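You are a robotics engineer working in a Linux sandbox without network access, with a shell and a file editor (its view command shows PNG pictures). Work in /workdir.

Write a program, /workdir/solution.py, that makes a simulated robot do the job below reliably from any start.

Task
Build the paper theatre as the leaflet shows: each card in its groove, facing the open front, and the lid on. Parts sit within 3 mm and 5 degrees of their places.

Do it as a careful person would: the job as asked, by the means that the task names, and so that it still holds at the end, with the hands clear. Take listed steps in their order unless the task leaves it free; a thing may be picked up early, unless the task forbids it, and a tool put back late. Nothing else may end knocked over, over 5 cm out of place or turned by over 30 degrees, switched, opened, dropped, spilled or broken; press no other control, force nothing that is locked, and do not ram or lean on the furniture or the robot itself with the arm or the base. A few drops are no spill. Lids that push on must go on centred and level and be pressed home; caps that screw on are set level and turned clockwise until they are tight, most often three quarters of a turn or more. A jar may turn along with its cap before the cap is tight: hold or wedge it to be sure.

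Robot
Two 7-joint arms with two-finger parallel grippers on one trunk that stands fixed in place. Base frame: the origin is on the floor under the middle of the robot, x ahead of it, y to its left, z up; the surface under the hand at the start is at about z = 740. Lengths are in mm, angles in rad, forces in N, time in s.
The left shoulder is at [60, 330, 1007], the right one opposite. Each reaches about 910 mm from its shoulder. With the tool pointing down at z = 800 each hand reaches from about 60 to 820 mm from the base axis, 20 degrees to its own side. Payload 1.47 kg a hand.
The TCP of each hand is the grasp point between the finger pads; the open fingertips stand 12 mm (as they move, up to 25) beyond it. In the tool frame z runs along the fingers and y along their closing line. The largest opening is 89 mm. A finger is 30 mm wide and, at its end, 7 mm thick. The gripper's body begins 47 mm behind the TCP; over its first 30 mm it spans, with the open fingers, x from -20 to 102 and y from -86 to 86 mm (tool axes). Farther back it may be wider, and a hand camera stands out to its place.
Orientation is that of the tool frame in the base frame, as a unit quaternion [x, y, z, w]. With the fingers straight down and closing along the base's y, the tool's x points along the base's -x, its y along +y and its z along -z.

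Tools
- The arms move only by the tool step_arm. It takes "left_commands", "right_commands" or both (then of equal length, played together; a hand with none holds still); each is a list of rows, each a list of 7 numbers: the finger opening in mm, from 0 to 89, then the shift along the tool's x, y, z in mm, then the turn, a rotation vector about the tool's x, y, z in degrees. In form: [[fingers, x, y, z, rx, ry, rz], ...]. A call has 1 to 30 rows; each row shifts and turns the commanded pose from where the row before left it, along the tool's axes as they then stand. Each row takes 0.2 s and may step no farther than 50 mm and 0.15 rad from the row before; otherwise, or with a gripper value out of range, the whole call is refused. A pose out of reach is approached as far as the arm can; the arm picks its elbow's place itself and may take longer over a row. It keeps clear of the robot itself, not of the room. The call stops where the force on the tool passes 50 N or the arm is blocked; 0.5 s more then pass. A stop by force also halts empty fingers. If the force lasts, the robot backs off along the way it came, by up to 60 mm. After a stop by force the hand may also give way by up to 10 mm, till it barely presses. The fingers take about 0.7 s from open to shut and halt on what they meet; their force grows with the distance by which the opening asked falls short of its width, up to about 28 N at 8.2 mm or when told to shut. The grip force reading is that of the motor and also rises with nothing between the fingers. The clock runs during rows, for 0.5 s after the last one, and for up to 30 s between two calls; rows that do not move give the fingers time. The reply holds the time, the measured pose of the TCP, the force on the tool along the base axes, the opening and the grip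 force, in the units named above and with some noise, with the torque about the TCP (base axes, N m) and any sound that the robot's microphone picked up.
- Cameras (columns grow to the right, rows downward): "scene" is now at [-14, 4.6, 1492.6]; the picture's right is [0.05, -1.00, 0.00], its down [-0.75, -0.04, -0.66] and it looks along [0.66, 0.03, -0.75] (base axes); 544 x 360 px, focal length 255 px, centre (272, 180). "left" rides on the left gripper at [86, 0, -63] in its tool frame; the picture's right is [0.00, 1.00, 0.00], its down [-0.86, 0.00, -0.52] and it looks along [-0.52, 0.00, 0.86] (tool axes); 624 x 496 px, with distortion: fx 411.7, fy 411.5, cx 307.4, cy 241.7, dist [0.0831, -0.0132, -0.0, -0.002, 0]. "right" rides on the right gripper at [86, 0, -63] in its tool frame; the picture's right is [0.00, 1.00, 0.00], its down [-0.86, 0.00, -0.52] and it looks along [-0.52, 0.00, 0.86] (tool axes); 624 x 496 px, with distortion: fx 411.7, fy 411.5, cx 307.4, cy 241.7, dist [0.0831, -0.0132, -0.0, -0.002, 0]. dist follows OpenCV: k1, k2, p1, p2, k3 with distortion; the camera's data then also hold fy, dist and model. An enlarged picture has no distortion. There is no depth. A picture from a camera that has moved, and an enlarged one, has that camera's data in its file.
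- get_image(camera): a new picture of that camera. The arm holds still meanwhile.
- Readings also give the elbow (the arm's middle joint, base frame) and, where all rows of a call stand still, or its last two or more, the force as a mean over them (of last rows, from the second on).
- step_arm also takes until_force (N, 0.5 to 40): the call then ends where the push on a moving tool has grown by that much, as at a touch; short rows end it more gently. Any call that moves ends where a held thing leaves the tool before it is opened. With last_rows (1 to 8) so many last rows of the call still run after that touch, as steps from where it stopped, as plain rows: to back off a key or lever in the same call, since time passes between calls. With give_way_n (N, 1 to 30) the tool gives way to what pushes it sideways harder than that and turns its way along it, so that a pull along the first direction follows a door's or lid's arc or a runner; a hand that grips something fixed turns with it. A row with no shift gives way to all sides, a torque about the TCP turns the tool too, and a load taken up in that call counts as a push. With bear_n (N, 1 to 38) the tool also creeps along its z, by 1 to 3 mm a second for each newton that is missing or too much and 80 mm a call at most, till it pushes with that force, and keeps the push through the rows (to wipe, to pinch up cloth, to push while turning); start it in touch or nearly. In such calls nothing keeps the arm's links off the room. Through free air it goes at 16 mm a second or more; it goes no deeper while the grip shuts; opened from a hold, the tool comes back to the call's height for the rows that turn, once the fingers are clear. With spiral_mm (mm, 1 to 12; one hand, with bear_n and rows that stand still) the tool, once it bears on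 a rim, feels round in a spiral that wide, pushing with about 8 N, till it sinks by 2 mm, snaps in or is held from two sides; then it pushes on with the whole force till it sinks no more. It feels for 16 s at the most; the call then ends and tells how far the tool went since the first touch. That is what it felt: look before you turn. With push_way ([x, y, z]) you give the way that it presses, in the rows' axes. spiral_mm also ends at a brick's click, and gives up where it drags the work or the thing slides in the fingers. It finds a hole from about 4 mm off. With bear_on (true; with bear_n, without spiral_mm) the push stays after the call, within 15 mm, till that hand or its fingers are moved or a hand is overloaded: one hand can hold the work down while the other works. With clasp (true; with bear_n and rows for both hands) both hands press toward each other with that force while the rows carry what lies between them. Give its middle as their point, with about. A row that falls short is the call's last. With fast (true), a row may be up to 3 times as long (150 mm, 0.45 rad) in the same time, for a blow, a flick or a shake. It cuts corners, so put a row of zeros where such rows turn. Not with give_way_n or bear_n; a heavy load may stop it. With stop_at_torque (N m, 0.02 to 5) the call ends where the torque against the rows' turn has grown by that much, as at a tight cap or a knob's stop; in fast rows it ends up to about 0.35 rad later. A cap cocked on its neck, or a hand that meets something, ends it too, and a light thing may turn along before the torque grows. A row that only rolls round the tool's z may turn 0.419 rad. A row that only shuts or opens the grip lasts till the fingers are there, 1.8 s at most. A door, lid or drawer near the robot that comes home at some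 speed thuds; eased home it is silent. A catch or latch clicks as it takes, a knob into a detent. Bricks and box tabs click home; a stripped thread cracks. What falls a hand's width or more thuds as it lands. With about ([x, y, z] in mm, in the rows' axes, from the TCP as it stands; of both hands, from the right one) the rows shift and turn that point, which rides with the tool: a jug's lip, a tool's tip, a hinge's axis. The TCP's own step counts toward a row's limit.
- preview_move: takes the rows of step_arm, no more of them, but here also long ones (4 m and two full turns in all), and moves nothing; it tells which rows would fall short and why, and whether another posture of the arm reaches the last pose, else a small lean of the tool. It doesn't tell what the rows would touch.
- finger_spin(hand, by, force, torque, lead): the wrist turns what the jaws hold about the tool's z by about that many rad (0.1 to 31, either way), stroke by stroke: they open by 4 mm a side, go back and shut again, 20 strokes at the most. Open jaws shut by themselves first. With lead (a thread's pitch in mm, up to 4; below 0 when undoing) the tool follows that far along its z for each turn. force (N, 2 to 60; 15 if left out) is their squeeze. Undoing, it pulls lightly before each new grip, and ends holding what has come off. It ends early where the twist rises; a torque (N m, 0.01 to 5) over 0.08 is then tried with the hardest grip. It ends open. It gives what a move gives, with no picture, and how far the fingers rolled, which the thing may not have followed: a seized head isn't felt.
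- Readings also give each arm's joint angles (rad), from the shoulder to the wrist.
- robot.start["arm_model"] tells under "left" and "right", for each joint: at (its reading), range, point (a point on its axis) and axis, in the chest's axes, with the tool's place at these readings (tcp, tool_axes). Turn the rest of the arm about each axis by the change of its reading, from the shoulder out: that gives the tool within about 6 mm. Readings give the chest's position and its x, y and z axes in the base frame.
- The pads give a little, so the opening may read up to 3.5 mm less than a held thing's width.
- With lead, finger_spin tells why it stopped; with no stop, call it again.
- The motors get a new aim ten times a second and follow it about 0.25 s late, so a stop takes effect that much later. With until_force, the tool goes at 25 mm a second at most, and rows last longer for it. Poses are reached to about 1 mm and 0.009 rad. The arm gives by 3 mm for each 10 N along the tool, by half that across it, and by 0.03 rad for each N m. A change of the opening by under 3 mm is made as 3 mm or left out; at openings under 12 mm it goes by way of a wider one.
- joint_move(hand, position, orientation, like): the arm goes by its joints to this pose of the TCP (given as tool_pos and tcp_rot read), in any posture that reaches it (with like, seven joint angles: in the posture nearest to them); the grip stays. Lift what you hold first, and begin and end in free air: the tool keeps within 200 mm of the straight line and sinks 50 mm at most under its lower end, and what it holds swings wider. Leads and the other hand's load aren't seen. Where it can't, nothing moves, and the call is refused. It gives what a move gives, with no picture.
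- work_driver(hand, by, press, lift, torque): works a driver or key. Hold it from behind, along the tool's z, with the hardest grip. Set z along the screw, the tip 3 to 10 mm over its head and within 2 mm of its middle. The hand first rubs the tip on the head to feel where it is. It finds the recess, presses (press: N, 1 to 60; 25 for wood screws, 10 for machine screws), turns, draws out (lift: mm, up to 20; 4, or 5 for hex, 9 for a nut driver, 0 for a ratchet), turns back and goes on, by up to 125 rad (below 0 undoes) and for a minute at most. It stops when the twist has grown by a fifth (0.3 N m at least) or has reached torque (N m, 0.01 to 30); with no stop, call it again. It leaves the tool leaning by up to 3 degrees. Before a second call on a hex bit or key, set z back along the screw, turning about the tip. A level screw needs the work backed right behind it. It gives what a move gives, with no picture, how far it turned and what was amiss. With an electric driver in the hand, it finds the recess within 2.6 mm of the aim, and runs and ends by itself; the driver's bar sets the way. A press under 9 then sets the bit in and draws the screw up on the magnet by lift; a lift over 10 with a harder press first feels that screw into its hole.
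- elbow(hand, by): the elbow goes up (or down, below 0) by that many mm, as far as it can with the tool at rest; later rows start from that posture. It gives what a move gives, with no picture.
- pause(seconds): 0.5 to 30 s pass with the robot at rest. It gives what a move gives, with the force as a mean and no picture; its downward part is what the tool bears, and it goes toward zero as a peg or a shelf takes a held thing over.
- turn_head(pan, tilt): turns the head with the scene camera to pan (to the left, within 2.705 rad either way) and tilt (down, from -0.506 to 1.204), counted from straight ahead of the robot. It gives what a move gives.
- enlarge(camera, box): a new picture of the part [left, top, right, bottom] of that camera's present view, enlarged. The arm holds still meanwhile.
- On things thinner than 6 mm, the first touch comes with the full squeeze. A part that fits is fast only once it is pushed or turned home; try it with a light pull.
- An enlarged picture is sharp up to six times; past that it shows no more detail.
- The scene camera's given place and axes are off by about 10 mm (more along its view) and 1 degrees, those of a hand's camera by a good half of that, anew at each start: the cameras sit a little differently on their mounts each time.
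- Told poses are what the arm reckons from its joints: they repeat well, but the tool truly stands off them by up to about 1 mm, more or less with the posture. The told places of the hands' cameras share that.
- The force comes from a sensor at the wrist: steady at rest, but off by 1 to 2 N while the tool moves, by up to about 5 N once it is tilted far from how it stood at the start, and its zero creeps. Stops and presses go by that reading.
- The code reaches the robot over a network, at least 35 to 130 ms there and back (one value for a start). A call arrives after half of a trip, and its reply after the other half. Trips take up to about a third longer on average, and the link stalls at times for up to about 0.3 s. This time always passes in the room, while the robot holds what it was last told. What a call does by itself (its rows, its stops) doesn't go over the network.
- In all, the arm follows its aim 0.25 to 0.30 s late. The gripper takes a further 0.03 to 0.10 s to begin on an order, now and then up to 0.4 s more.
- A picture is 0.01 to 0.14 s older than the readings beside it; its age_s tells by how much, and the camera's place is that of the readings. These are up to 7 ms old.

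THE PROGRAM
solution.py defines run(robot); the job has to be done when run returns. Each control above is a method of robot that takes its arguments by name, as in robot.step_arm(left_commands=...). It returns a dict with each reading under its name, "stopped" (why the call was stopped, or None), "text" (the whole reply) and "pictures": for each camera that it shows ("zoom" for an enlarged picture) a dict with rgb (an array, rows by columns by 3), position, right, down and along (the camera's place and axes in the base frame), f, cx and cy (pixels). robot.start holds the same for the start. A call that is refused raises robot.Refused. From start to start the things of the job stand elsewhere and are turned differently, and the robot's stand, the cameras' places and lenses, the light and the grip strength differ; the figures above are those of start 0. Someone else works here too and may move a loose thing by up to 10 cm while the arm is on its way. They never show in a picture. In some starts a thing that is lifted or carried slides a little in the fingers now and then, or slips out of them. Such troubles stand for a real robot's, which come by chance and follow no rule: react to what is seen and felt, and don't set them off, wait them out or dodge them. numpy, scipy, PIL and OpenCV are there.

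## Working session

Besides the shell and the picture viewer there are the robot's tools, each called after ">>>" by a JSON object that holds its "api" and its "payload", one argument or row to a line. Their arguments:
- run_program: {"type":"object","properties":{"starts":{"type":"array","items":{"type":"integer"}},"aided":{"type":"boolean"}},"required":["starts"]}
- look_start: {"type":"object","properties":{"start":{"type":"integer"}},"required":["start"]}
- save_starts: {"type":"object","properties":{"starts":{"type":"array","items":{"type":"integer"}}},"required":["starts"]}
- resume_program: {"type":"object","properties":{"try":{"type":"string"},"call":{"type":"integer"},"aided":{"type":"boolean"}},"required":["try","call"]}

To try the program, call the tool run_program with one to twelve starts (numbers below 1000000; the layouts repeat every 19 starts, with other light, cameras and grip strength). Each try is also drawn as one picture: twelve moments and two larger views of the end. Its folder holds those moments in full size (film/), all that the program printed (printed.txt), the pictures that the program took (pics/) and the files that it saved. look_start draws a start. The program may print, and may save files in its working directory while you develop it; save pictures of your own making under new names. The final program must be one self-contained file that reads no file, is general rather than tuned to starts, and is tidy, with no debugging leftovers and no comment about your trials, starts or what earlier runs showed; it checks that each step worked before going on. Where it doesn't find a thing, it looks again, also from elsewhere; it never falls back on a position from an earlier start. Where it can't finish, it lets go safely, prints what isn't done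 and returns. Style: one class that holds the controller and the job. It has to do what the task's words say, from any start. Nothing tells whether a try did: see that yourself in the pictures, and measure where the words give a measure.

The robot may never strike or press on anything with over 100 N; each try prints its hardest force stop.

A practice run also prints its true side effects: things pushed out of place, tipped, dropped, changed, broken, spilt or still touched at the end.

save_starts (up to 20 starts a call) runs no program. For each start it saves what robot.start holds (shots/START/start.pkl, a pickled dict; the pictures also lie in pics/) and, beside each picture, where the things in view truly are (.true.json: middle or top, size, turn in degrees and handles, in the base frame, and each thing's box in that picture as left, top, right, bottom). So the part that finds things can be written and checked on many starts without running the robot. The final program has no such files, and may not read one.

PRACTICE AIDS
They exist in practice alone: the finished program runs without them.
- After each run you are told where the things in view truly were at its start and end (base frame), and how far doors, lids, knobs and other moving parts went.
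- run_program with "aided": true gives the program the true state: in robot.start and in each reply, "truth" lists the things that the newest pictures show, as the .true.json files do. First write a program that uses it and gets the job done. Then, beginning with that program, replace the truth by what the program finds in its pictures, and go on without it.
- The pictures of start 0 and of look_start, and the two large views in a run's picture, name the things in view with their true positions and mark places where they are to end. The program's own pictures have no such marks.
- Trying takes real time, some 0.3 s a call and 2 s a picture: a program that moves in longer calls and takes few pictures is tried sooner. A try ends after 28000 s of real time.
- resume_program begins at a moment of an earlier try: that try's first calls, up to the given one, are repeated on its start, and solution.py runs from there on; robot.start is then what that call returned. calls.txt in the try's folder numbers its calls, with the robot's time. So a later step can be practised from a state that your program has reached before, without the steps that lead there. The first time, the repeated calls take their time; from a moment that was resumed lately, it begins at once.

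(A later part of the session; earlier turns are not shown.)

```bash
cd /workdir/dev; ls; wc -l p[1-7]_*.py; cat mk.sh; cat p1_head.py p2_models.py p3_ctrl.py
```

```text
backup_v1.py
base.py
col.py
data.py
debug.py
dims.py
e2.py
e3.py
e4.py
e5.py
e6.py
e7.py
fallen.pkl
h.py
inj.py
last.py
lay.png
lay.py
lay2.py
lg.sh
lib.py
m.png
m2.png
mk.sh
mont.py
p1_head.py
p2_models.py
p3_ctrl.py
p4_vision.py
p5_job.py
p5_old.py
p6_old.py
p6_recover.py
p7_main.py
plot.py
sm.sh
t1.py
t10.py
t11.py
t12.py
t13.py
t14.py
t15.py
t16.py
t17.py
t18.py
t19.py
t2.py
t20.py
t21.py
t3.py
t4.py
t5.py
t6.py
t7.py
t8.py
t9.py
truth.py
vis0.py
x1.py
x10.py
x11.py
x12.py
x13.py
x14.py
x2.py
x3.py
x4.py
x5.py
x6.py
x7.py
x8.py
x9.py
    72 p1_head.py
   362 p2_models.py
   171 p3_ctrl.py
   162 p4_vision.py
   376 p5_job.py
   333 p5_old.py
   248 p6_old.py
   381 p6_recover.py
    31 p7_main.py
  2136 total
#!/bin/bash
cd /workdir/dev; cat p1_head.py p2_models.py p3_ctrl.py p4_vision.py p5_job.py p6_recover.py p7_main.py "$@" > ../solution.py; python3 -m py_compile ../solution.py && wc -l ../solution.py
"""Builds the paper theatre: seven cards into their grooves, back to front, then the lid."""
from contextlib import suppress
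from heapq import heappop, heappush
from itertools import product

import cv2
import numpy as np
from scipy.spatial.transform import Rotation
from scipy.stats import siegelslopes

SIDE = {"left": 1, "right": -1}
OTHER = {"left": "right", "right": "left"}
UP = np.array([0.0, 0.0, 1.0])
TABLE = 740.0
OPEN = 89.0


def frame(position=(0, 0, 0), turn=(0, 0, 0)):
    """A pose as a 4 x 4 matrix, from a position and a rotation vector in degrees."""
    pose = np.eye(4)
    pose[:3, :3] = Rotation.from_rotvec(np.radians(turn)).as_matrix()
    pose[:3, 3] = position
    return pose


def upright(position, yaw):
    return frame(position, (0, 0, yaw))


def pointing_down(position, yaw):
    return upright(position, yaw) @ frame(turn=(0, 180, 0))


def turn_of(pose):
    return np.degrees(Rotation.from_matrix(pose[:3, :3]).as_rotvec())


def yaw_of(pose):
    return np.degrees(np.arctan2(-pose[0, 1], pose[1, 1]))


def wrap(angle):
    return (angle + 180.0) % 360.0 - 180.0


def levelled(pose, height=TABLE):
    return upright((*pose[:2, 3], height), yaw_of(pose))


def apart(first, second):
    """Distance in mm and angle in degrees between two poses."""
    gap = np.linalg.inv(first) @ second
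    return np.array([np.linalg.norm(gap[:3, 3]), np.linalg.norm(turn_of(gap))])


def carry(pose, points):
    return np.asarray(points, float) @ pose[:3, :3].T + pose[:3, 3]


def shifted(pose, shift):
    return frame(shift) @ pose


def turned(pose, turn, about=None):
    """The pose turned by a rotation vector in base axes, about a point or its own origin."""
    about = pose[:3, 3] if about is None else np.asarray(about)
    return frame(about, turn) @ frame(-about) @ pose


inv = np.linalg.inv
norm = np.linalg.norm

# The kit, in mm. Every part's x runs along its width, y to its back and z up.
# The case's origin is under its middle, a card's in its middle, the lid's on its top face.
ORDER = ["sky", "mountain", "pine", "cottage", "orchard", "fence", "arch"]
CASE_X, CASE_Y, CASE_Z = 68.6, 55.95, 102.7
WALL_X, WALL_Y, RIB_X, FLOOR = 60.85, 50.1, 56.15, 12.0
GROOVES = [42.0 - 15.0 * i for i in range(7)]
CARD = np.array([60.0, 0.75, 45.0])
LID_X, LID_Y, LID_PLATE, LID_HEIGHT, KNOB = 72.5, 59.7, 4.0, 12.0, 22.0
LID_PLAY = 0.8
LID_HOME = frame(UP * (CASE_Z + LID_PLATE))
PAPER_X, PAPER_Y = 66.5, 53.7
ROSES = [(-50, 31), (10, 42), (-21, -15), (-46, -27), (-6, -33), (23, -23), (22, -38),
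         (44, -34), (51, -15)]
BOARD_X, BOARD_Y, BOARD, STAND = 140.0, 150.0, 6.0, 12.0
STANDS = {"big set": {"mountain": (70, -42), "pine": (-70, 39), "orchard": (-70, -116), "arch": (70, 116)},
          "small set": {"sky": (70, 114), "cottage": (75, 19), "fence": (-65, 64)}}
FINGERTIP, PINCH, PUSHING = 25.0, 20.0, 40.0
TRAVEL = TABLE + 235.0

# The floor plan on which grasps and pushes are tried, and the robot's own body in it.
PLAN_LOW, PLAN_SIZE, CELL = np.array([-200.0, -800.0]), (650, 950), 2.0
BODY = [((-300, -485, 0), (185, 485, TABLE + 25)), ((-300, -480, 0), (10, 480, 1500)),
        ((0, 230, 0), (160, 430, 1100)), ((0, -430, 0), (160, -230, 1100))]

# What tells a card's top and front: a colour, places (x, z) that have it, places that lack it.
MARKS = {"sky": ("fence", [(26, 20), (29, 15), (-38, 22), (-24, 14), (45, 26)], [(-26, -20), (38, -22)]),
         "mountain": ("mountain", [(-22, 1), (-18, 4), (-14, 7)], [(22, 4), (17, 6), (-30, 22), (25, 22)]),
         "pine": ("pine", [(-13, -14), (-13, -8), (45, -14), (45, -5)], [(13, -14), (-45, -12), (13, 26)]),
         "cottage": ("cottage", [(10, 1), (20, -7), (23, -11)], [(-10, 1), (-20, -6), (-23, -14), (0, 28)]),
         "orchard": ("orchard", [(-42, 3), (-34, 23), (-48, 17)], [(42, 3), (34, 20), (46, 17)]),
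         "fence": ("fence", [(-20, -28), (-14, -28)], [(20, -28), (14, -28), (20, 28), (-14, 28)]),
         "arch": ("rose", [(-46, 31), (46, 31), (-36, 36), (36, 36)], [(-46, -31), (46, -31)])}

# Colours as (log red/green, log blue/green).
COLOURS = {"sky": (-0.31, 0.55), "mountain": (0.32, 0.55), "pine": (-0.85, -0.01),
           "cottage": (1.2, 0.23), "orchard": (-0.51, -0.45), "fence": (0.2, -1.07),
           "rose": (1.05, 0.2), "wood": (0.15, -0.27)}

# How far a pose may be off, in its own axes: three shifts in mm and three turns in degrees.
FIXED = np.full(6, 1e-3)
STANDING = np.array([15, 15, 0.4, 0.2, 0.2, 8])
ROUGH = np.array([15, 15, 8, 1.5, 1.5, 8])
LEANING = np.array([15, 15, 1, 2.5, 0.5, 8])
PINCHED = np.array([5, 1, 5, 1, 4, 1])
SLOTTED = np.array([0.05, 0.2, 5, 0.1, 1, 0.1])
FALLEN = np.array([6, 6, 6, 6, 6, 6])
BY_KNOB = np.array([4, 4, 5, 4, 4, 5])
UNKNOWN_MOUNT = np.array([8, 8, 10, 0.8, 0.8, 0.8])
KNOWN_MOUNT = np.array([3, 3, 3, 0.3, 0.3, 0.3])


def line(start, end, count):
    return np.linspace(start, end, 2 * count + 1)[1::2]


def edge_model(edges, **rest):
    """Samples edges given as (start, end, samples, way to the side with more of the tone)."""
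    points = np.vstack([line(a, b, count) for a, b, count, _ in edges])
    counts = [edge[2] for edge in edges]
    along = np.repeat([np.subtract(b, a) / norm(np.subtract(b, a)) for a, b, _, _ in edges], counts, 0)
    toward = np.repeat([np.zeros(3) if edge[3] is None else edge[3] for edge in edges], counts, 0)
    return {"points": points, "along": along, "toward": toward, "channels": np.eye(3), **rest}


def case_model():
    x, y, z = CASE_X, CASE_Y, CASE_Z
    edges = [((-x, y, z), (x, y, z), 14, None), ((-WALL_X, WALL_Y, z), (WALL_X, WALL_Y, z), 14, None),
             ((-x, y, 0), (x, y, 0), 10, None), ((-x, -y, 0), (x, -y, 0), 10, None),
             ((-RIB_X, -y, FLOOR), (RIB_X, -y, FLOOR), 8, None),
             ((-RIB_X, WALL_Y, FLOOR), (RIB_X, WALL_Y, FLOOR), 6, None)]
    boxes = [((-x, WALL_Y, 0), (x, y, z)), ((-x, -y, 0), (x, y, FLOOR))]
    fine, rib_top, taper = [], z - 0.8, z - 6.0
    for s in (-1, 1):
        edges += [((s * x, -y, z), (s * x, y, z), 14, None), ((s * x, -y, 0), (s * x, y, 0), 10, None),
                  ((s * WALL_X, -y, z), (s * WALL_X, WALL_Y, z), 14, None),
                  ((s * x, -y, 0), (s * x, -y, z), 10, None), ((s * x, y, 0), (s * x, y, z), 10, None),
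                  ((s * RIB_X, -y, FLOOR), (s * RIB_X, -y, taper), 8, None),
                  ((s * x, -y, z), (s * WALL_X, -y, z), 2, None)]
        boxes += [np.sort([(s * WALL_X, -y, 0), (s * x, y, z)], 0),
                  np.sort([(s * RIB_X, -y, 0), (s * x, y, taper)], 0)]
        for groove in GROOVES:
            for e in (-1, 1):
                slot, mouth = groove + 1.23 * e, groove + 3.26 * e
                edges.append(((s * RIB_X, slot, FLOOR), (s * RIB_X, slot, taper), 3, (0, e, 0)))
                fine.append(((s * RIB_X, mouth, rib_top), (s * WALL_X, mouth, rib_top), 1, (0, e, 0)))
            if groove != GROOVES[-1]:
                fine.append(((s * RIB_X, groove - 4, rib_top), (s * RIB_X, groove - 11, rib_top), 1, None))
    model = edge_model(edges + fine, boxes=boxes, tone="light", full=0.35)
    model["bold"] = np.abs(model["toward"]).sum(1) == 0
    return model


def slab_model(half, middle, counts, outward, **rest):
    """A box that shows by its outline; outward is 1 where the tone lies outside it, else -1."""
    edges, faces = [], []
    for axis, count in enumerate(counts):
        along, first, second = np.roll(np.eye(3), -axis, 0)
        for a, b in ((-1, -1), (-1, 1), (1, -1), (1, 1)):
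            out = a * first + b * second
            edges.append((middle + (out - along) * half, middle + (out + along) * half, count, out * outward))
            faces += [(a * first, b * second)] * count
    return edge_model(edges, faces=np.array(faces), **rest)


def rectangle(x, y, count):
    corners = [(-x, -y, 0), (x, -y, 0), (x, y, 0), (-x, y, 0)]
    return np.vstack([line(corners[i - 1], corners[i], count) for i in range(4)])


def board_model(stands):
    half = np.array([BOARD_X, BOARD_Y, BOARD / 2])
    middles = [np.array([x, y, BOARD + STAND / 2]) for x, y in stands.values()]
    boxes = [(UP * half - half, UP * half + half)] + [(m - (31, 9, STAND / 2), m + (31, 9, STAND / 2)) for m in middles]
    probes = [("wood", rectangle(BOARD_X + 12, BOARD_Y + 12, 10), 1.0),
              ("wood", rectangle(BOARD_X - 12, BOARD_Y - 12, 10), -1.0)]
    return slab_model(half, UP * half, (24, 24, 1), 1, boxes=boxes, tone="wood", probes=probes, full=0.7)


def card_model(name, in_stand):
    bars = [line((-58, 0, 39), (58, 0, 39), 10)]
    around = [line((-58, 0, 53), (58, 0, 53), 10)]
    for s in (-1, 1):
        bars += [line((s * 56, 0, -44), (s * 56, 0, 36), 8), line((s * 36, 0, -41), (s * 58, 0, -41), 2)]
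        around += [line((s * 67, 0, -40), (s * 67, 0, 45), 8), line((s * 36, 0, -53), (s * 58, 0, -53), 2)]
    window = np.vstack([line((-42, 0, z), (42, 0, z), 6) for z in (-15, 0, 15)])
    probes = [(name, np.vstack(bars), 1.0), (name, np.vstack(around), -0.7)]
    if name == "sky":
        probes = [(name, np.vstack(bars + [window]), 1.0), (name, np.vstack(around), -1.0)]
    if name == "arch":
        probes = [(name, np.vstack(bars), 1.3), (name, np.vstack(around), -0.65), (name, window, -0.65),
                  ("rose", np.array([(-46, 0, 32), (46, 0, 32)]), 0.4)]
    boxes = [(-CARD, CARD)]
    if in_stand:
        boxes.append(((-31, -9, -46), (31, 9, -33)))
        probes += [("wood", line((-28, -7, -35), (28, -7, -35), 6), 0.5),
                   ("wood", line((-28, -26, -45), (28, -26, -45), 6), -0.5)]
    return slab_model(CARD, 0, (14, 1, 12), -1, boxes=boxes, tone=name, probes=probes,
                      full=0.9 if in_stand else 0.55)


def lid_model():
    edges = []
    for s in (-1, 1):
        edges += [((s * PAPER_X, -PAPER_Y, 0), (s * PAPER_X, PAPER_Y, 0), 24, (s, 0, 0)),
                  ((-PAPER_X, s * PAPER_Y, 0), (PAPER_X, s * PAPER_Y, 0), 28, (0, s, 0))]
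    roses = np.c_[ROSES, np.zeros(len(ROSES))]
    bare = np.array([(-25, 35, 0), (-25, 15, 0), (30, 20, 0), (50, 35, 0), (50, 12, 0), (-52, 2, 0)])
    rim = np.vstack([line(a, b, 5) for a, b, _, _ in edges])
    probes = [("rose", roses, 1.0), ("rose", bare, -1.0),
              ("wood", rim * 1.05, 0.3), ("wood", rim * 0.93, -0.3)]
    boxes = [((-LID_X, -LID_Y, -LID_HEIGHT), (LID_X, LID_Y, 0)), ((-12, -12, 0), (12, 12, KNOB + 1))]
    return edge_model(edges, boxes=boxes, tone="warm", probes=probes, full=1.05,
                      channels=np.array([[1.0], [0.0], [-1.0]]))


def fingertip(opening):
    """How far the fingertips stand beyond the tool's point."""
    return FINGERTIP - 0.0021 * (opening - 15.0) ** 2


def gripper_boxes(opening):
    half, tip = opening / 2, fingertip(opening)
    boxes = [((-40, -45, -200), (40, 45, -47))]
    for s in (-1, 1):
        boxes += [np.sort([(-17, s * half, -50), (17, s * (half + 9), tip + 1)], 0),
                  np.sort([(-17, s * half, -50), (17, s * (half + 18), tip - 14)], 0),
                  np.sort([(-19, s * half, -60), (19, s * (half + 30), tip - 40)], 0)]
    return boxes


def project(view, points):
    """Pixels of points given in the camera's frame."""
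    depth = np.maximum(points[..., 2], 1.0)
    x, y = points[..., 0] / depth, points[..., 1] / depth
    k1, k2, p1, p2, k3 = view["dist"]
    r = np.minimum(x * x + y * y, 2.0)
    gain = 1 + r * (k1 + r * (k2 + r * k3))
    bent = [x * gain + 2 * p1 * x * y + p2 * (r + 2 * x * x), y * gain + p1 * (r + 2 * y * y) + 2 * p2 * x * y]
    return np.stack(bent, -1) * view["focal"] + view["centre"]


def sample(image, pixels):
    grid = pixels.reshape(len(pixels), -1, 2).astype(np.float32)
    values = cv2.remap(image, grid, None, cv2.INTER_LINEAR)
    return values.reshape(pixels.shape[:-1] + image.shape[2:])


def hidden(points, eye, boxes):
    """Which points the boxes hide from the eye."""
    rays = (eye - points)[:, None] + 1e-9
    boxes = np.asarray(boxes, float)
    low = (boxes[:, 0] + 0.25 - points[:, None]) / rays
    high = (boxes[:, 1] - 0.25 - points[:, None]) / rays
    enter, leave = np.minimum(low, high).max(2), np.maximum(low, high).min(2)
    return ((enter < leave) & (leave > 0) & (enter < 1)).any(1)


def white_balance(view):
    """Gains that give the table's wood its usual colour; None where too little of it shows."""
    table = np.mgrid[300:800:10, -450:650:10, TABLE:TABLE + 1].reshape(3, -1).T
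    logs = np.log(sample(view["image"], project(view, carry(inv(view["told"]), table))) + 8)
    casts = logs - logs[:, [1]] - (0.14, 0, -0.23)
    wooden = (np.abs(casts) < 0.14).all(1) & (logs[:, 1] > 4.5)
    return np.exp(-np.median(casts[wooden], 0)) if wooden.sum() > 300 else None


def tone(view, name):
    """A picture of how much each pixel has of a colour or quality."""
    if name not in view["tones"]:
        image = view["image"]
        logs = np.log(image + 8)
        red, blue = logs[..., 0] - logs[..., 1], logs[..., 2] - logs[..., 1]
        if name == "light":
            result = logs[..., 1]
        elif name == "warm":
            result = (image[..., 0] - image[..., 2]) / 100
        elif name == "arch":
            bright = np.clip((logs[..., 1] - np.median(logs[..., 1]) + 0.6) / 0.9, 0, 1)
            result = bright * np.clip(2.4 - np.hypot(red, blue) / 0.11, 0, 1)
        elif name == "white":
            wooden = (tone(view, "wood") > 0.5) & (image[..., 1] > 70)
            off = [value - (np.median(value[wooden]) if wooden.any() else usual)
                   for value, usual in ((red, 0.14), (blue, -0.23), (logs[..., 1], 5.0))]
            result = np.clip(2.5 - np.hypot((off[0] + 0.125) / 0.022, (off[1] - 0.2) / 0.04), 0, 1) * (off[2] > -0.6)
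            result[image.min(2) > 230] = 1
        else:
            size = norm(COLOURS[name])
            a, b = np.array(COLOURS[name]) / size
            depth, off = (red * a + blue * b) / size, red * b - blue * a
            result = np.clip(depth / 0.3 - 1.2, 0, 1) * np.exp(-(off / 0.24) ** 4)
        view["tones"][name] = result.astype(np.float32)
< truncated lines 390-400 >
...sianBlur(field * wooden[..., None], (0, 0), blur) * blur ** 0.5


def find_edges(view, model, pixels, normals, polarity, reach):
    """Offset along each normal to the likeliest edge within reach, and that edge's weight."""
    steps = np.arange(-reach - 2, reach + 2.01, 0.5)
    tangents = normals[:, ::-1] * (1, -1)
    grid = (pixels[:, None, None] + steps[:, None, None] * normals[:, None, None]
            + np.linspace(-2.5, 2.5, 5)[:, None] * tangents[:, None, None])
    profile = sample(view["image"], grid).mean(2) @ model["channels"]
    slope = norm(profile[:, 2:] - profile[:, :-2], axis=2)[:, 1:-1]
    shade = sample(tone(view, model["tone"]), grid).mean(2)
    agrees = ((shade[:, 4:] - shade[:, :-4]) * polarity[:, None] > 0.02) | (polarity == 0)[:, None]
    steps, middle = steps[3:-3], slope[:, 1:-1]
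    peak = (middle >= slope[:, :-2]) & (middle > slope[:, 2:]) & agrees[:, 1:-1] & (middle > 2)
    score = peak * np.minimum(middle, 10 + 0.15 * middle) * np.exp(-1.5 * (steps / reach) ** 2)
    rows, best = np.arange(len(pixels)), score.argmax(1)
    before, top, after = (slope[rows, best + i] for i in range(3))
    offset = steps[best] + 0.25 * (before - after) / np.minimum(before - 2 * top + after, -1e-6)
    found = score.max(1) > 0
    return np.where(found, offset, 0.0), found * np.minimum(top / 8, 1)


def colour_distance(view, name):
    """Each pixel's distance from a card's colour, in radians; below zero inside that colour."""
    mask = (tone(view, "white" if name == "arch" else name) > 0.45).astype(np.uint8)
    mask = cv2.morphologyEx(mask, cv2.MORPH_OPEN, np.ones((3, 3)))
    outside, inside = (cv2.distanceTransform(part, cv2.DIST_L2, 5) for part in (1 - mask, mask))
    return np.clip(outside - inside, -200, 200) / view["focal"][0]


def fit_outline(field, low, step, seeds):
    """Card poses whose outlines lie where a distance on a grid is zero, the best first."""
    random = np.random.default_rng(0)
    outline = np.vstack([rectangle(CARD[0], CARD[2], 9), rectangle(CARD[0] + 7, CARD[2] + 7, 4)])[:, [0, 2, 1]]

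    def cost(places, turns):
        cells = (places[..., None, :] + outline @ turns.swapaxes(-1, -2) - low) / step
        cells = np.clip(cells + 0.5, 0, np.array(field.shape) - 1).astype(int)
        gaps = field[cells[..., 0], cells[..., 1], cells[..., 2]]
        return np.abs(gaps[..., :36]).mean(-1) + np.clip(4 - gaps[..., 36:], 0, 8).mean(-1)

    turns = Rotation.random(4000, random_state=1).as_matrix()
    places = seeds[random.integers(len(seeds), size=4000)] - turns[:, :, 0] * random.uniform(-60, 60, (4000, 1))
    places -= turns[:, :, 2] * CARD[2]
    for reach, count in zip(np.geomspace(16, 1, 36), np.geomspace(600, 30, 36).astype(int)):
        chosen = np.argsort(cost(places, turns))[:count]
        noise = random.normal(size=(count, 24, 6)) * random.uniform(0, reach, (count, 24, 1))
        noise[:, 0] = 0
        swings = Rotation.from_rotvec(noise[..., 3:].reshape(-1, 3) / 50).as_matrix().reshape(count, 24, 3, 3)
        places, turns = places[chosen, None] + noise[..., :3], swings @ turns[chosen, None]
        best = np.arange(count), cost(places, turns).argmin(1)
        places, turns = places[best], turns[best]
    poses = np.tile(np.eye(4), (len(places), 1, 1))
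    poses[:, :3, :3], poses[:, :3, 3] = turns, places
    return poses[np.argsort(cost(places, turns))]


def hand_outline(opening):
    """Points on the hand's surface, with the layer of the relief that each is tried against."""
    half, tip = opening / 2, fingertip(opening)
    knuckle = 51 + 0.55 * opening - 0.0017 * opening ** 2
    finger = [(half, tip), (half + 3.3, tip), (half + 6.5, tip), (half + 13.5, tip - 8.5),
              (half, tip - 20), (half + 13.5, tip - 25), (half + 17, tip - 44)]
    fine = [(x, s * y, z) for x in np.linspace(-15, 15, 6) for s in (-1, 1) for y, z in finger]
    coarse = [(0, s * y, z) for s in (-1, 1)
              for y, z in np.linspace((half + 20, tip - 50), (knuckle - 5, tip - 64 - opening / 8), 3)]
    coarse += [(0, s * (knuckle - 8), -68) for s in (-1, 1)]
    coarse += [(x, y, z) for y in np.linspace(-44, 44, 6) for z, xs in ((-50, (-16, 2, 20)), (-95, (-28, 28))) for x in xs]
    coarse += [(x, y, z) for y in (-9, 9) for x, z in ((-50, -84), (46, -105), (64, -85), (82, -66), (100, -76))]
    coarse += [(45 * x, 45 * y, z) for x, y in ((1, 0), (0, 1), (-1, 0), (0, -1)) for z in (-130, -180, -230, -280)]
    return np.array(fine + coarse, np.float32), np.repeat([0, 1], [len(fine), len(coarse)])


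def relief_of(solids):
    """Heights over the floor plan, as a fine and a coarse layer, of solids given as (pose, boxes)."""
    heights = np.zeros(PLAN_SIZE, np.float32)
    blocks = [carry(pose, list(product(*np.transpose(box)))) for pose, boxes in solids for box in boxes]
    for corners in sorted(blocks, key=lambda corners: corners[:, 2].max()):
        cells = np.round((corners[:, 1::-1] - PLAN_LOW[::-1]) * 16 / CELL).astype(np.int32)
        cv2.fillConvexPoly(heights, cv2.convexHull(cells), float(corners[:, 2].max()), shift=4)
    return np.array([cv2.dilate(heights, cv2.getStructuringElement(cv2.MORPH_ELLIPSE, (size, size))) + lift
                     for size, lift in ((3, 0), (13, 8))])


def height_at(relief, points, layers=0):
    cells = np.clip((points[..., :2] - PLAN_LOW) / CELL + 0.5, 0, np.array(PLAN_SIZE) - 1).astype(int)
    return relief[layers, cells[..., 0], cells[..., 1]]


def headroom(relief, poses, points, layers=0):
    """How far the lowest of some points, carried by each of the poses, stays over the relief."""
    points = points @ poses[..., :3, :3].swapaxes(-1, -2) + poses[..., None, :3, 3]
    return (points[..., 2] - height_at(relief, points, layers)).min(-1)


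def glide(relief, points, shifts, lowest=0.0):
    """For points that slide on: the highest ground under them, and whether none has to climb."""
    under = np.maximum(height_at(relief, points + shifts[:, None]), lowest)
    under[~shifts.any(1)] = points[:, 2]
    return under.max(1), (under - np.minimum.accumulate(under) < 3.5).all(1)


def heading(way):
    return np.degrees(np.arctan2(way[1], way[0]))


def lying(position, yaw):
    """The pose of a card that lies flat on the ground at a position."""
    return upright(position, yaw) @ frame(UP * CARD[1], (90, 0, 0))


def card_edge(edge):
    """The middle of a card's top (0) or further edges, with x along the edge and z outward."""
    return frame(turn=(0, 90 * edge, 0)) @ frame((0, 0, CARD[0 if edge % 2 else 2]))


def edge_hold(edge, flip, offset=0.0, skew=0.0, bend=0.0, depth=PINCH, aside=0.0):
    """The tool on a card's edge: skewed within the card's plane, bent out of it, tips at a depth."""
    return (card_edge(edge) @ frame((offset, 0, 0), (0, skew, 0)) @ frame(turn=(-bend, 0, 0))
            @ pointing_down((0, aside, FINGERTIP - depth), flip))


class Theatre:
    """The controller and the job. A step that another try may mend raises RuntimeError."""

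    def __init__(self, robot):
        self.robot = robot
        self.state = robot.start
        self.opening = {hand: OPEN for hand in SIDE}
        self.aim = {hand: self.tool(hand) for hand in SIDE}
        self.arm = {hand: self.measure_arm(hand) for hand in SIDE}
        self.mount = {camera: np.eye(4) for camera in ("scene", *SIDE)}
        self.gains = dict.fromkeys(self.mount)
        self.models = {"case": case_model(), "lid": lid_model()}
        for name in ORDER:
            self.models[name] = card_model(name, in_stand=False)
            self.models["standing " + name] = card_model(name, in_stand=True)
        for board, stands in STANDS.items():
            self.models[board] = board_model(stands)
        self.overview, self.tiles = None, []
        self.place = {}
        self.waiting = list(ORDER)
        self.table, self.edge_places = upright((BODY[0][1][0], 0, TABLE), 0), None
        self.last_seen = None

    # ------------------------------------------------------------------ arms

    def measure_arm(self, hand):
        """Shoulder, greatest stretch, and the wrist's place behind and beside the tool."""
        model = self.robot.start["arm_model"][hand]
        points, axis = np.array(model["point"]), np.array(model["axis"][6])
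        wrist = points[5] - model["tcp"]
        return {"shoulder": points[1] + self.robot.start["chest position"],
                "stretch": norm(points[3] - points[1]) + norm(points[4] - points[3]),
                "behind": abs(wrist @ axis), "beside": norm(np.cross(wrist, axis))}

    def tool(self, hand):
        pose = frame(self.state[hand + "_tool_pos"])
        pose[:3, :3] = Rotation.from_quat(self.state[hand + "_tcp_rot"]).as_matrix()
        return pose

    def spare_reach(self, hand, pose):
        arm, axis = self.arm[hand], pose[..., :3, 2]
        line = pose[..., :3, 3] - arm["behind"] * axis - arm["shoulder"]
        across = norm(np.cross(line, axis), axis=-1) - arm["beside"]
        return arm["stretch"] - 13.0 - np.hypot((line * axis).sum(-1), across)

    def can_reach(self, hand, poses):
        """Which poses are neither too far off nor too near the shoulder, and within the roll's range."""
        line = poses[..., :3, 3] - self.arm[hand]["shoulder"]
        wrist = (line - self.arm[hand]["behind"] * poses[..., :3, 2])[..., :2]
        facing = (poses[..., :2, 0] * wrist).sum(-1) / norm(wrist, axis=-1)
        return ((self.spare_reach(hand, poses) > 0) & (facing > -0.94)
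                & (np.minimum(norm(wrist, axis=-1), norm(line[..., :2], axis=-1)) > 235))

    def way_is_open(self, hand, *poses):
        """Asks the robot whether the arm would get through the poses."""
        rows = [[float(value) for value in row] for row in self.rows(hand, poses, 200.0, 30.0)]
        try:
            return "fall short" not in self.robot.preview_move(**{hand + "_commands": rows})["text"]
        except self.robot.Refused:
            return False

    def leaned(self, hand, pose, outward=None, about=None):
        """The pose with the wrist leaned toward the shoulder just as far as reach asks."""
        if outward is None:
            outward = pose[:3, 3] - self.arm[hand]["shoulder"]
        axis = np.cross(outward, UP)
        for lean in np.arange(0.0, 45.0, 0.5):
            trial = turned(pose, axis / norm(axis) * lean, about)
            if self.spare_reach(hand, trial) >= 0:
                return trial
        raise RuntimeError(f"a place is out of the {hand} arm's reach")

    def split(self, hand, pose):
        """Position, tilt, yaw and wrist roll; the yaw is counted on through the roll's range."""
        axis = np.cross(-UP, pose[:3, 2])
        tilt = axis / max(norm(axis), 1e-9) * np.degrees(np.arccos(np.clip(-pose[2, 2], -1, 1)))
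        line = pose[:3, 3] - self.arm[hand]["shoulder"]
        bearing = heading(line)
        roll = wrap(yaw_of(turned(pose, -tilt)) - bearing - 180.0)
        return np.r_[pose[:3, 3], tilt, bearing + 180.0 + roll], roll

    def rows(self, hand, poses, step, turn=8.0):
        """Rows of step_arm that lead through the poses."""
        last = self.aim[hand]
        start, roll = self.split(hand, last)
        joint = SIDE[hand] * np.degrees(self.state[hand + "_joint angles"][6])
        start[6] += 360.0 * round((joint - roll) / 360.0)
        rows = []
        for pose in poses:
            end = self.split(hand, pose)[0]
            if abs(wrap(end[6] - start[6])) < 20:
                end[6] = start[6] + wrap(end[6] - start[6])
            way = end - start
            count = int(np.ceil(max(norm(way[:3]) / step, (norm(way[3:6]) + abs(way[6])) / turn, 1)))
            for i in range(1, count + 1):
                at = start + way * i / count
                here = turned(pointing_down(at[:3], at[6]), at[3:6])
                change = inv(last) @ here
                rows.append([self.opening[hand], *change[:3, 3], *turn_of(change)])
                last = here
            start = end
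        return rows

    def play(self, hand, rows, **options):
        for first in range(0, len(rows), 30):
            part = [[float(value) for value in row] for row in rows[first:first + 30]]
            self.state = self.robot.step_arm(**{hand + "_commands": part}, **options)
            if self.state["stopped"]:
                return False
        return True

    def still(self, hand, count=2):
        return [[self.opening[hand], 0, 0, 0, 0, 0, 0]] * count

    def track(self, hand, aim):
        """Notes the commanded pose, which lies within the arm's resolution of the measured one."""
        tool = self.tool(hand)
        self.aim[hand] = shifted(turned(tool, np.clip(turn_of(aim @ inv(tool)), -0.33, 0.33)),
                                 np.clip(aim[:3, 3] - tool[:3, 3], -0.65, 0.65))

    def move(self, hand, *poses, step=40.0, until=None):
        """Goes through the poses; False where a touch or a loss ended the move early."""
        options = {"until_force": until} if until else {}
        carrying = self.holds(hand)
        arrived = self.play(hand, self.rows(hand, poses, step) + self.still(hand), **options)
        if not arrived:
            self.rest()
        self.track(hand, poses[-1])
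        if carrying:
            self.last_seen = self.tool(hand)[:3, 3]
        if arrived and not until and (apart(poses[-1], self.tool(hand)) > (8, 3)).any():
            raise RuntimeError(f"the {hand} arm fell short of its aim")
        return arrived

    def rest(self, seconds=0.5):
        self.state = self.robot.pause(seconds=seconds)

    def grip(self, hand, opening):
        self.opening[hand] = opening
        self.play(hand, self.still(hand, 4))
        return self.state[hand + "_finger_gap"]

    def holds(self, hand):
        return self.opening[hand] == 0 and self.state[hand + "_finger_gap"] > 0.5

    def let_go(self, hand):
        """Lowers what a hand holds until it rests, opens the fingers and draws back."""
        if self.holds(hand):
            drop = max(self.aim[hand][2, 3] - TABLE - FINGERTIP, 0)
            self.move(hand, shifted(self.aim[hand], -drop * UP), step=5, until=4)
        if self.opening[hand] == 0:
            self.grip(hand, self.state[hand + "_finger_gap"] + 18)
        self.move(hand, self.leaned(hand, self.aim[hand] @ frame((0, 0, -35))), step=10)

    def parking(self, hand):
        return pointing_down((540, 500 * SIDE[hand], TABLE + 290), 90 * SIDE[hand])

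    def unfold(self, hand):
        """From any posture to the parking place, with the elbow up and the wrist mid-range."""
        pose = self.parking(hand)
        try:
            self.state = self.robot.joint_move(
                hand=hand, position=pose[:3, 3].tolist(),
                orientation=Rotation.from_matrix(pose[:3, :3]).as_quat().tolist(),
                like=[-0.25, 0.15, -0.1, 1.75, 0.0, 1.25, -1.9])
        except self.robot.Refused:
            pass
        self.track(hand, pose)
        self.move(hand, pose)
```

```bash
cd /workdir/dev; cat p4_vision.py
```

```text
    # --------------------------------------------------------------- cameras

    def view(self, camera, picture):
        told = frame(picture["position"])
        axes = np.column_stack([picture[axis] for axis in ("right", "down", "along")])
        told[:3, :3] = Rotation.from_matrix(axes).as_matrix()
        view = {"camera": camera, "told": told, "tones": {},
                "image": cv2.GaussianBlur(picture["rgb"].astype(np.float32), (0, 0), 0.7),
                "focal": np.array([picture["f"], picture.get("fy", picture["f"])]),
                "centre": np.array([picture["cx"], picture["cy"]]) - 0.5,
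                "dist": picture.get("dist", np.zeros(5)),
                "grippers": [(self.tool(hand), gripper_boxes(self.state[hand + "_finger_gap"]))
                             for hand in SIDE]}
        if self.gains[camera] is None:
            self.gains[camera] = white_balance(view)
        if self.gains[camera] is not None:
            view["image"] *= self.gains[camera]
        return view

    def look(self, camera):
        return self.view(camera, self.robot.get_image(camera=camera)["pictures"][camera])

    def eye(self, view):
        return view["told"] @ self.mount[view["camera"]]

    def zoom(self, point, width):
        """The scene camera's enlarged view of a field that wide around a point."""
        local = carry(inv(self.eye(self.overview)), point)
        size = np.array(self.overview["image"].shape[1::-1])
        half = size / size[0] * min(width / 2 * self.overview["focal"][0] / local[2], size[0] / 2)
        middle = np.clip(project(self.overview, local), half, size - half)
        box = [int(round(value)) for value in (*(middle - half), *(middle + half))]
        return self.view("scene", self.robot.enlarge(camera="scene", box=box)["pictures"]["zoom"])

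    def unhidden(self, view, eye, points, things):
        """Which points are not hidden by the things or by the grippers."""
        solids = [(at, self.models[thing]["boxes"]) for thing, at in things] + view["grippers"]
        return ~np.any([hidden(carry(inv(at), points), carry(inv(at), eye[:3, 3]), boxes)
                        for at, boxes in solids], 0)

    def scan(self, view, name, guess, span, step, turns, axes, screens):
        """Scores shifts along two axes and turns about the third; gives the peaks, the best first."""
        model, seen = self.models[name], inv(self.eye(view))
        blur = max(0.45 * step * view["focal"][0] / norm(carry(seen, guess[:3, 3])), 1.0)
        line_up = np.arange(-span, span + 0.01, step)
        shifts = np.stack(np.meshgrid(line_up, line_up), -1).reshape(-1, 2) @ axes[:, :2].T
        moved = (shifts @ seen[:3, :3].T).astype(np.float32)[:, None]
        probes = model.get("probes")
        maps = ([cv2.GaussianBlur(tone(view, colour), (0, 0), blur) for colour, _, _ in probes]
                if probes else edge_field(view, blur))
        results = []
        for turn in turns:
            pose = turned(guess, axes[:, 2] * turn)
            local = seen @ pose
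            if probes:
                score = sum(weight * sample(image, project(view, carry(local, points) + moved)).mean(1)
                            for image, (_, points, weight) in zip(maps, probes))
            else:
                shown = self.unhidden(view, self.eye(view), carry(pose, model["points"]), [(name, pose), *screens])
                chosen = np.flatnonzero(shown & (model["bold"] | (blur < 2.5)))[::2]
                if len(chosen) < 8:
                    continue
                points = carry(local, model["points"][chosen])
                way = project(view, points + model["along"][chosen] @ local[:3, :3].T) - project(view, points)
                angle = 2 * np.arctan2(way[:, 1], way[:, 0])
                wanted = -np.column_stack([np.cos(angle), np.sin(angle)])
                score = (sample(maps, project(view, points + moved)) * wanted).sum(2).mean(1)
            square = score.reshape(len(line_up), -1)
            peaks = np.flatnonzero(square >= cv2.dilate(square, np.ones((5, 5))))
            results += [(score[i], shifted(pose, shifts[i])) for i in peaks[np.argsort(-score[peaks])[:5]]]
        return sorted(results, key=lambda result: -result[0])

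    def locate(self, view, name, guess, span, swing, spread, lifts=(0,), axes=np.eye(3), screens=()):
        """Looks for a part within span mm and swing degrees of a guess.

        Gives how sure the find is, from 0 to 1, and the pose that fits the picture best.
        """
        step, tries = (8.0, 30 if name == "case" else 4) if span > 60 else (4.0, 3)
        turns = np.linspace(-swing, swing, 2 * int(np.ceil(swing / (7.5 if swing > 30 else 5.0))) + 1)
        found = self.scan(view, name, guess, 0, 2.0, [0], axes, screens)
        for lift in lifts:
            picked = []
            for _, pose in self.scan(view, name, shifted(guess, axes[:, 2] * lift), span, step, turns, axes, screens):
                if len(picked) < tries and all((apart(other, pose) > (15, 16)).any() for other in picked):
                    picked.append(pose)
                    found += self.scan(view, name, pose, step + 2, 2.0, range(-6, 7, 2), axes, screens)[:1]
        found = sorted(found, key=lambda result: -result[0])[:4 + len(lifts)]
        best = 0.0, guess
        for (score, pose), reaches in product(found, ((8, 5, 3, 2), (4, 3, 3, 2))):
            if score > 0.65 * found[0][0]:
                (pose,), (share,), _ = self.fit([view], [(name, pose, spread)], reaches=reaches, screens=screens)
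                sure = share * min(score / self.models[name]["full"], 1.0)
                best = max(best, (sure, pose), key=lambda result: result[0])
        return best

    def match(self, view, eye, name, pose, things, reach):
        """Pairs the part's edge samples that should be in sight with edges in the picture."""
        model, local = self.models[name], inv(eye) @ pose
        points = model["points"]
        pixels = project(view, carry(local, points))
        shown = ((pixels > reach + 4) & (pixels < np.array(view["image"].shape[1::-1]) - reach - 5)).all(1)
        shown &= self.unhidden(view, eye, carry(pose, points), things)
        if "faces" in model:
            facing = np.einsum("nfk,nk->nf", model["faces"], inv(local)[:3, 3] - points) > 0
            shown &= facing[:, 0] != facing[:, 1]
        if not shown.any():
            return None
        points, pixels = points[shown], pixels[shown]
        normals = (project(view, carry(local, points + model["along"][shown])) - pixels)[:, ::-1] * (-1, 1)
        normals /= norm(normals, axis=1, keepdims=True) + 1e-9
        toward = project(view, carry(local, points + model["toward"][shown])) - pixels
        offset, weight = find_edges(view, model, pixels, normals, np.sign((toward * normals).sum(1)), reach)
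        return points, pixels + offset[:, None] * normals, normals, weight

    def fit(self, views, parts, loose=None, reaches=(8, 5, 3, 2), screens=()):
        """Fits parts, given as (name, pose, spread), and the cameras' mounts to the views' edges.

        Gives the poses, the share of each part's edges that were found, and the mounts.
        Screens are further (name, pose) that only hide things; loose is the mounts' spread.
        """
        cameras = sorted({view["camera"] for view in views})
        origins = [pose for _, pose, _ in parts] + [self.mount[camera] for camera in cameras]
        spread = np.concatenate([spread for _, _, spread in parts]
                                + [(loose or {}).get(camera, FIXED) for camera in cameras])
        change = np.zeros(len(spread))

        def placed(values):
            return [origin @ frame(v[:3], v[3:]) for origin, v in zip(origins, values.reshape(-1, 6))]

        def eye_of(view, poses):
            return view["told"] @ poses[len(parts) + cameras.index(view["camera"])]

        def misses(values):
            poses = placed(values)
            return np.concatenate([
                ((project(view, carry(inv(eye_of(view, poses)) @ poses[i], points)) - pixels) * normals).sum(1)
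                for view, i, (points, pixels, normals, _) in pairs])

        for reach in reaches:
            poses = placed(change)
            things = [(part[0], pose) for part, pose in zip(parts, poses)] + list(screens)
            pairs = [(view, i, self.match(view, eye_of(view, poses), part[0], poses[i], things, reach))
                     for view in views for i, part in enumerate(parts)]
            pairs = [pair for pair in pairs if pair[2] is not None]
            if not pairs:
                return origins[:len(parts)], [0.0] * len(parts), self.mount
            strength = np.concatenate([pair[2][3] for pair in pairs])
            miss = misses(change)
            slopes = np.column_stack([(misses(change + nudge) - miss) / 0.01
                                      for nudge in np.eye(len(change)) * 0.01])
            step = np.zeros(len(change))
            for scale in (0.5 * reach, 0.35 * reach, 0.25 * reach, 0.25 * reach):
                weight = strength / (1 + ((miss + slopes @ step) / scale) ** 2) ** 2 / 0.5
                step = -np.linalg.solve(slopes.T @ (slopes * weight[:, None]) + np.diag(spread ** -2.0),
                                        slopes.T @ (miss * weight) + change / spread ** 2)
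            change += step
        good = (np.abs(misses(change)) < 1.2) & (strength > 0)
        owner = np.concatenate([np.full(len(pair[2][3]), pair[1]) for pair in pairs])
        shares = [good[owner == i].sum() / max((owner == i).sum(), 20) for i in range(len(parts))]
        poses = placed(change)
        return poses[:len(parts)], shares, {**self.mount, **dict(zip(cameras, poses[len(parts):]))}
```

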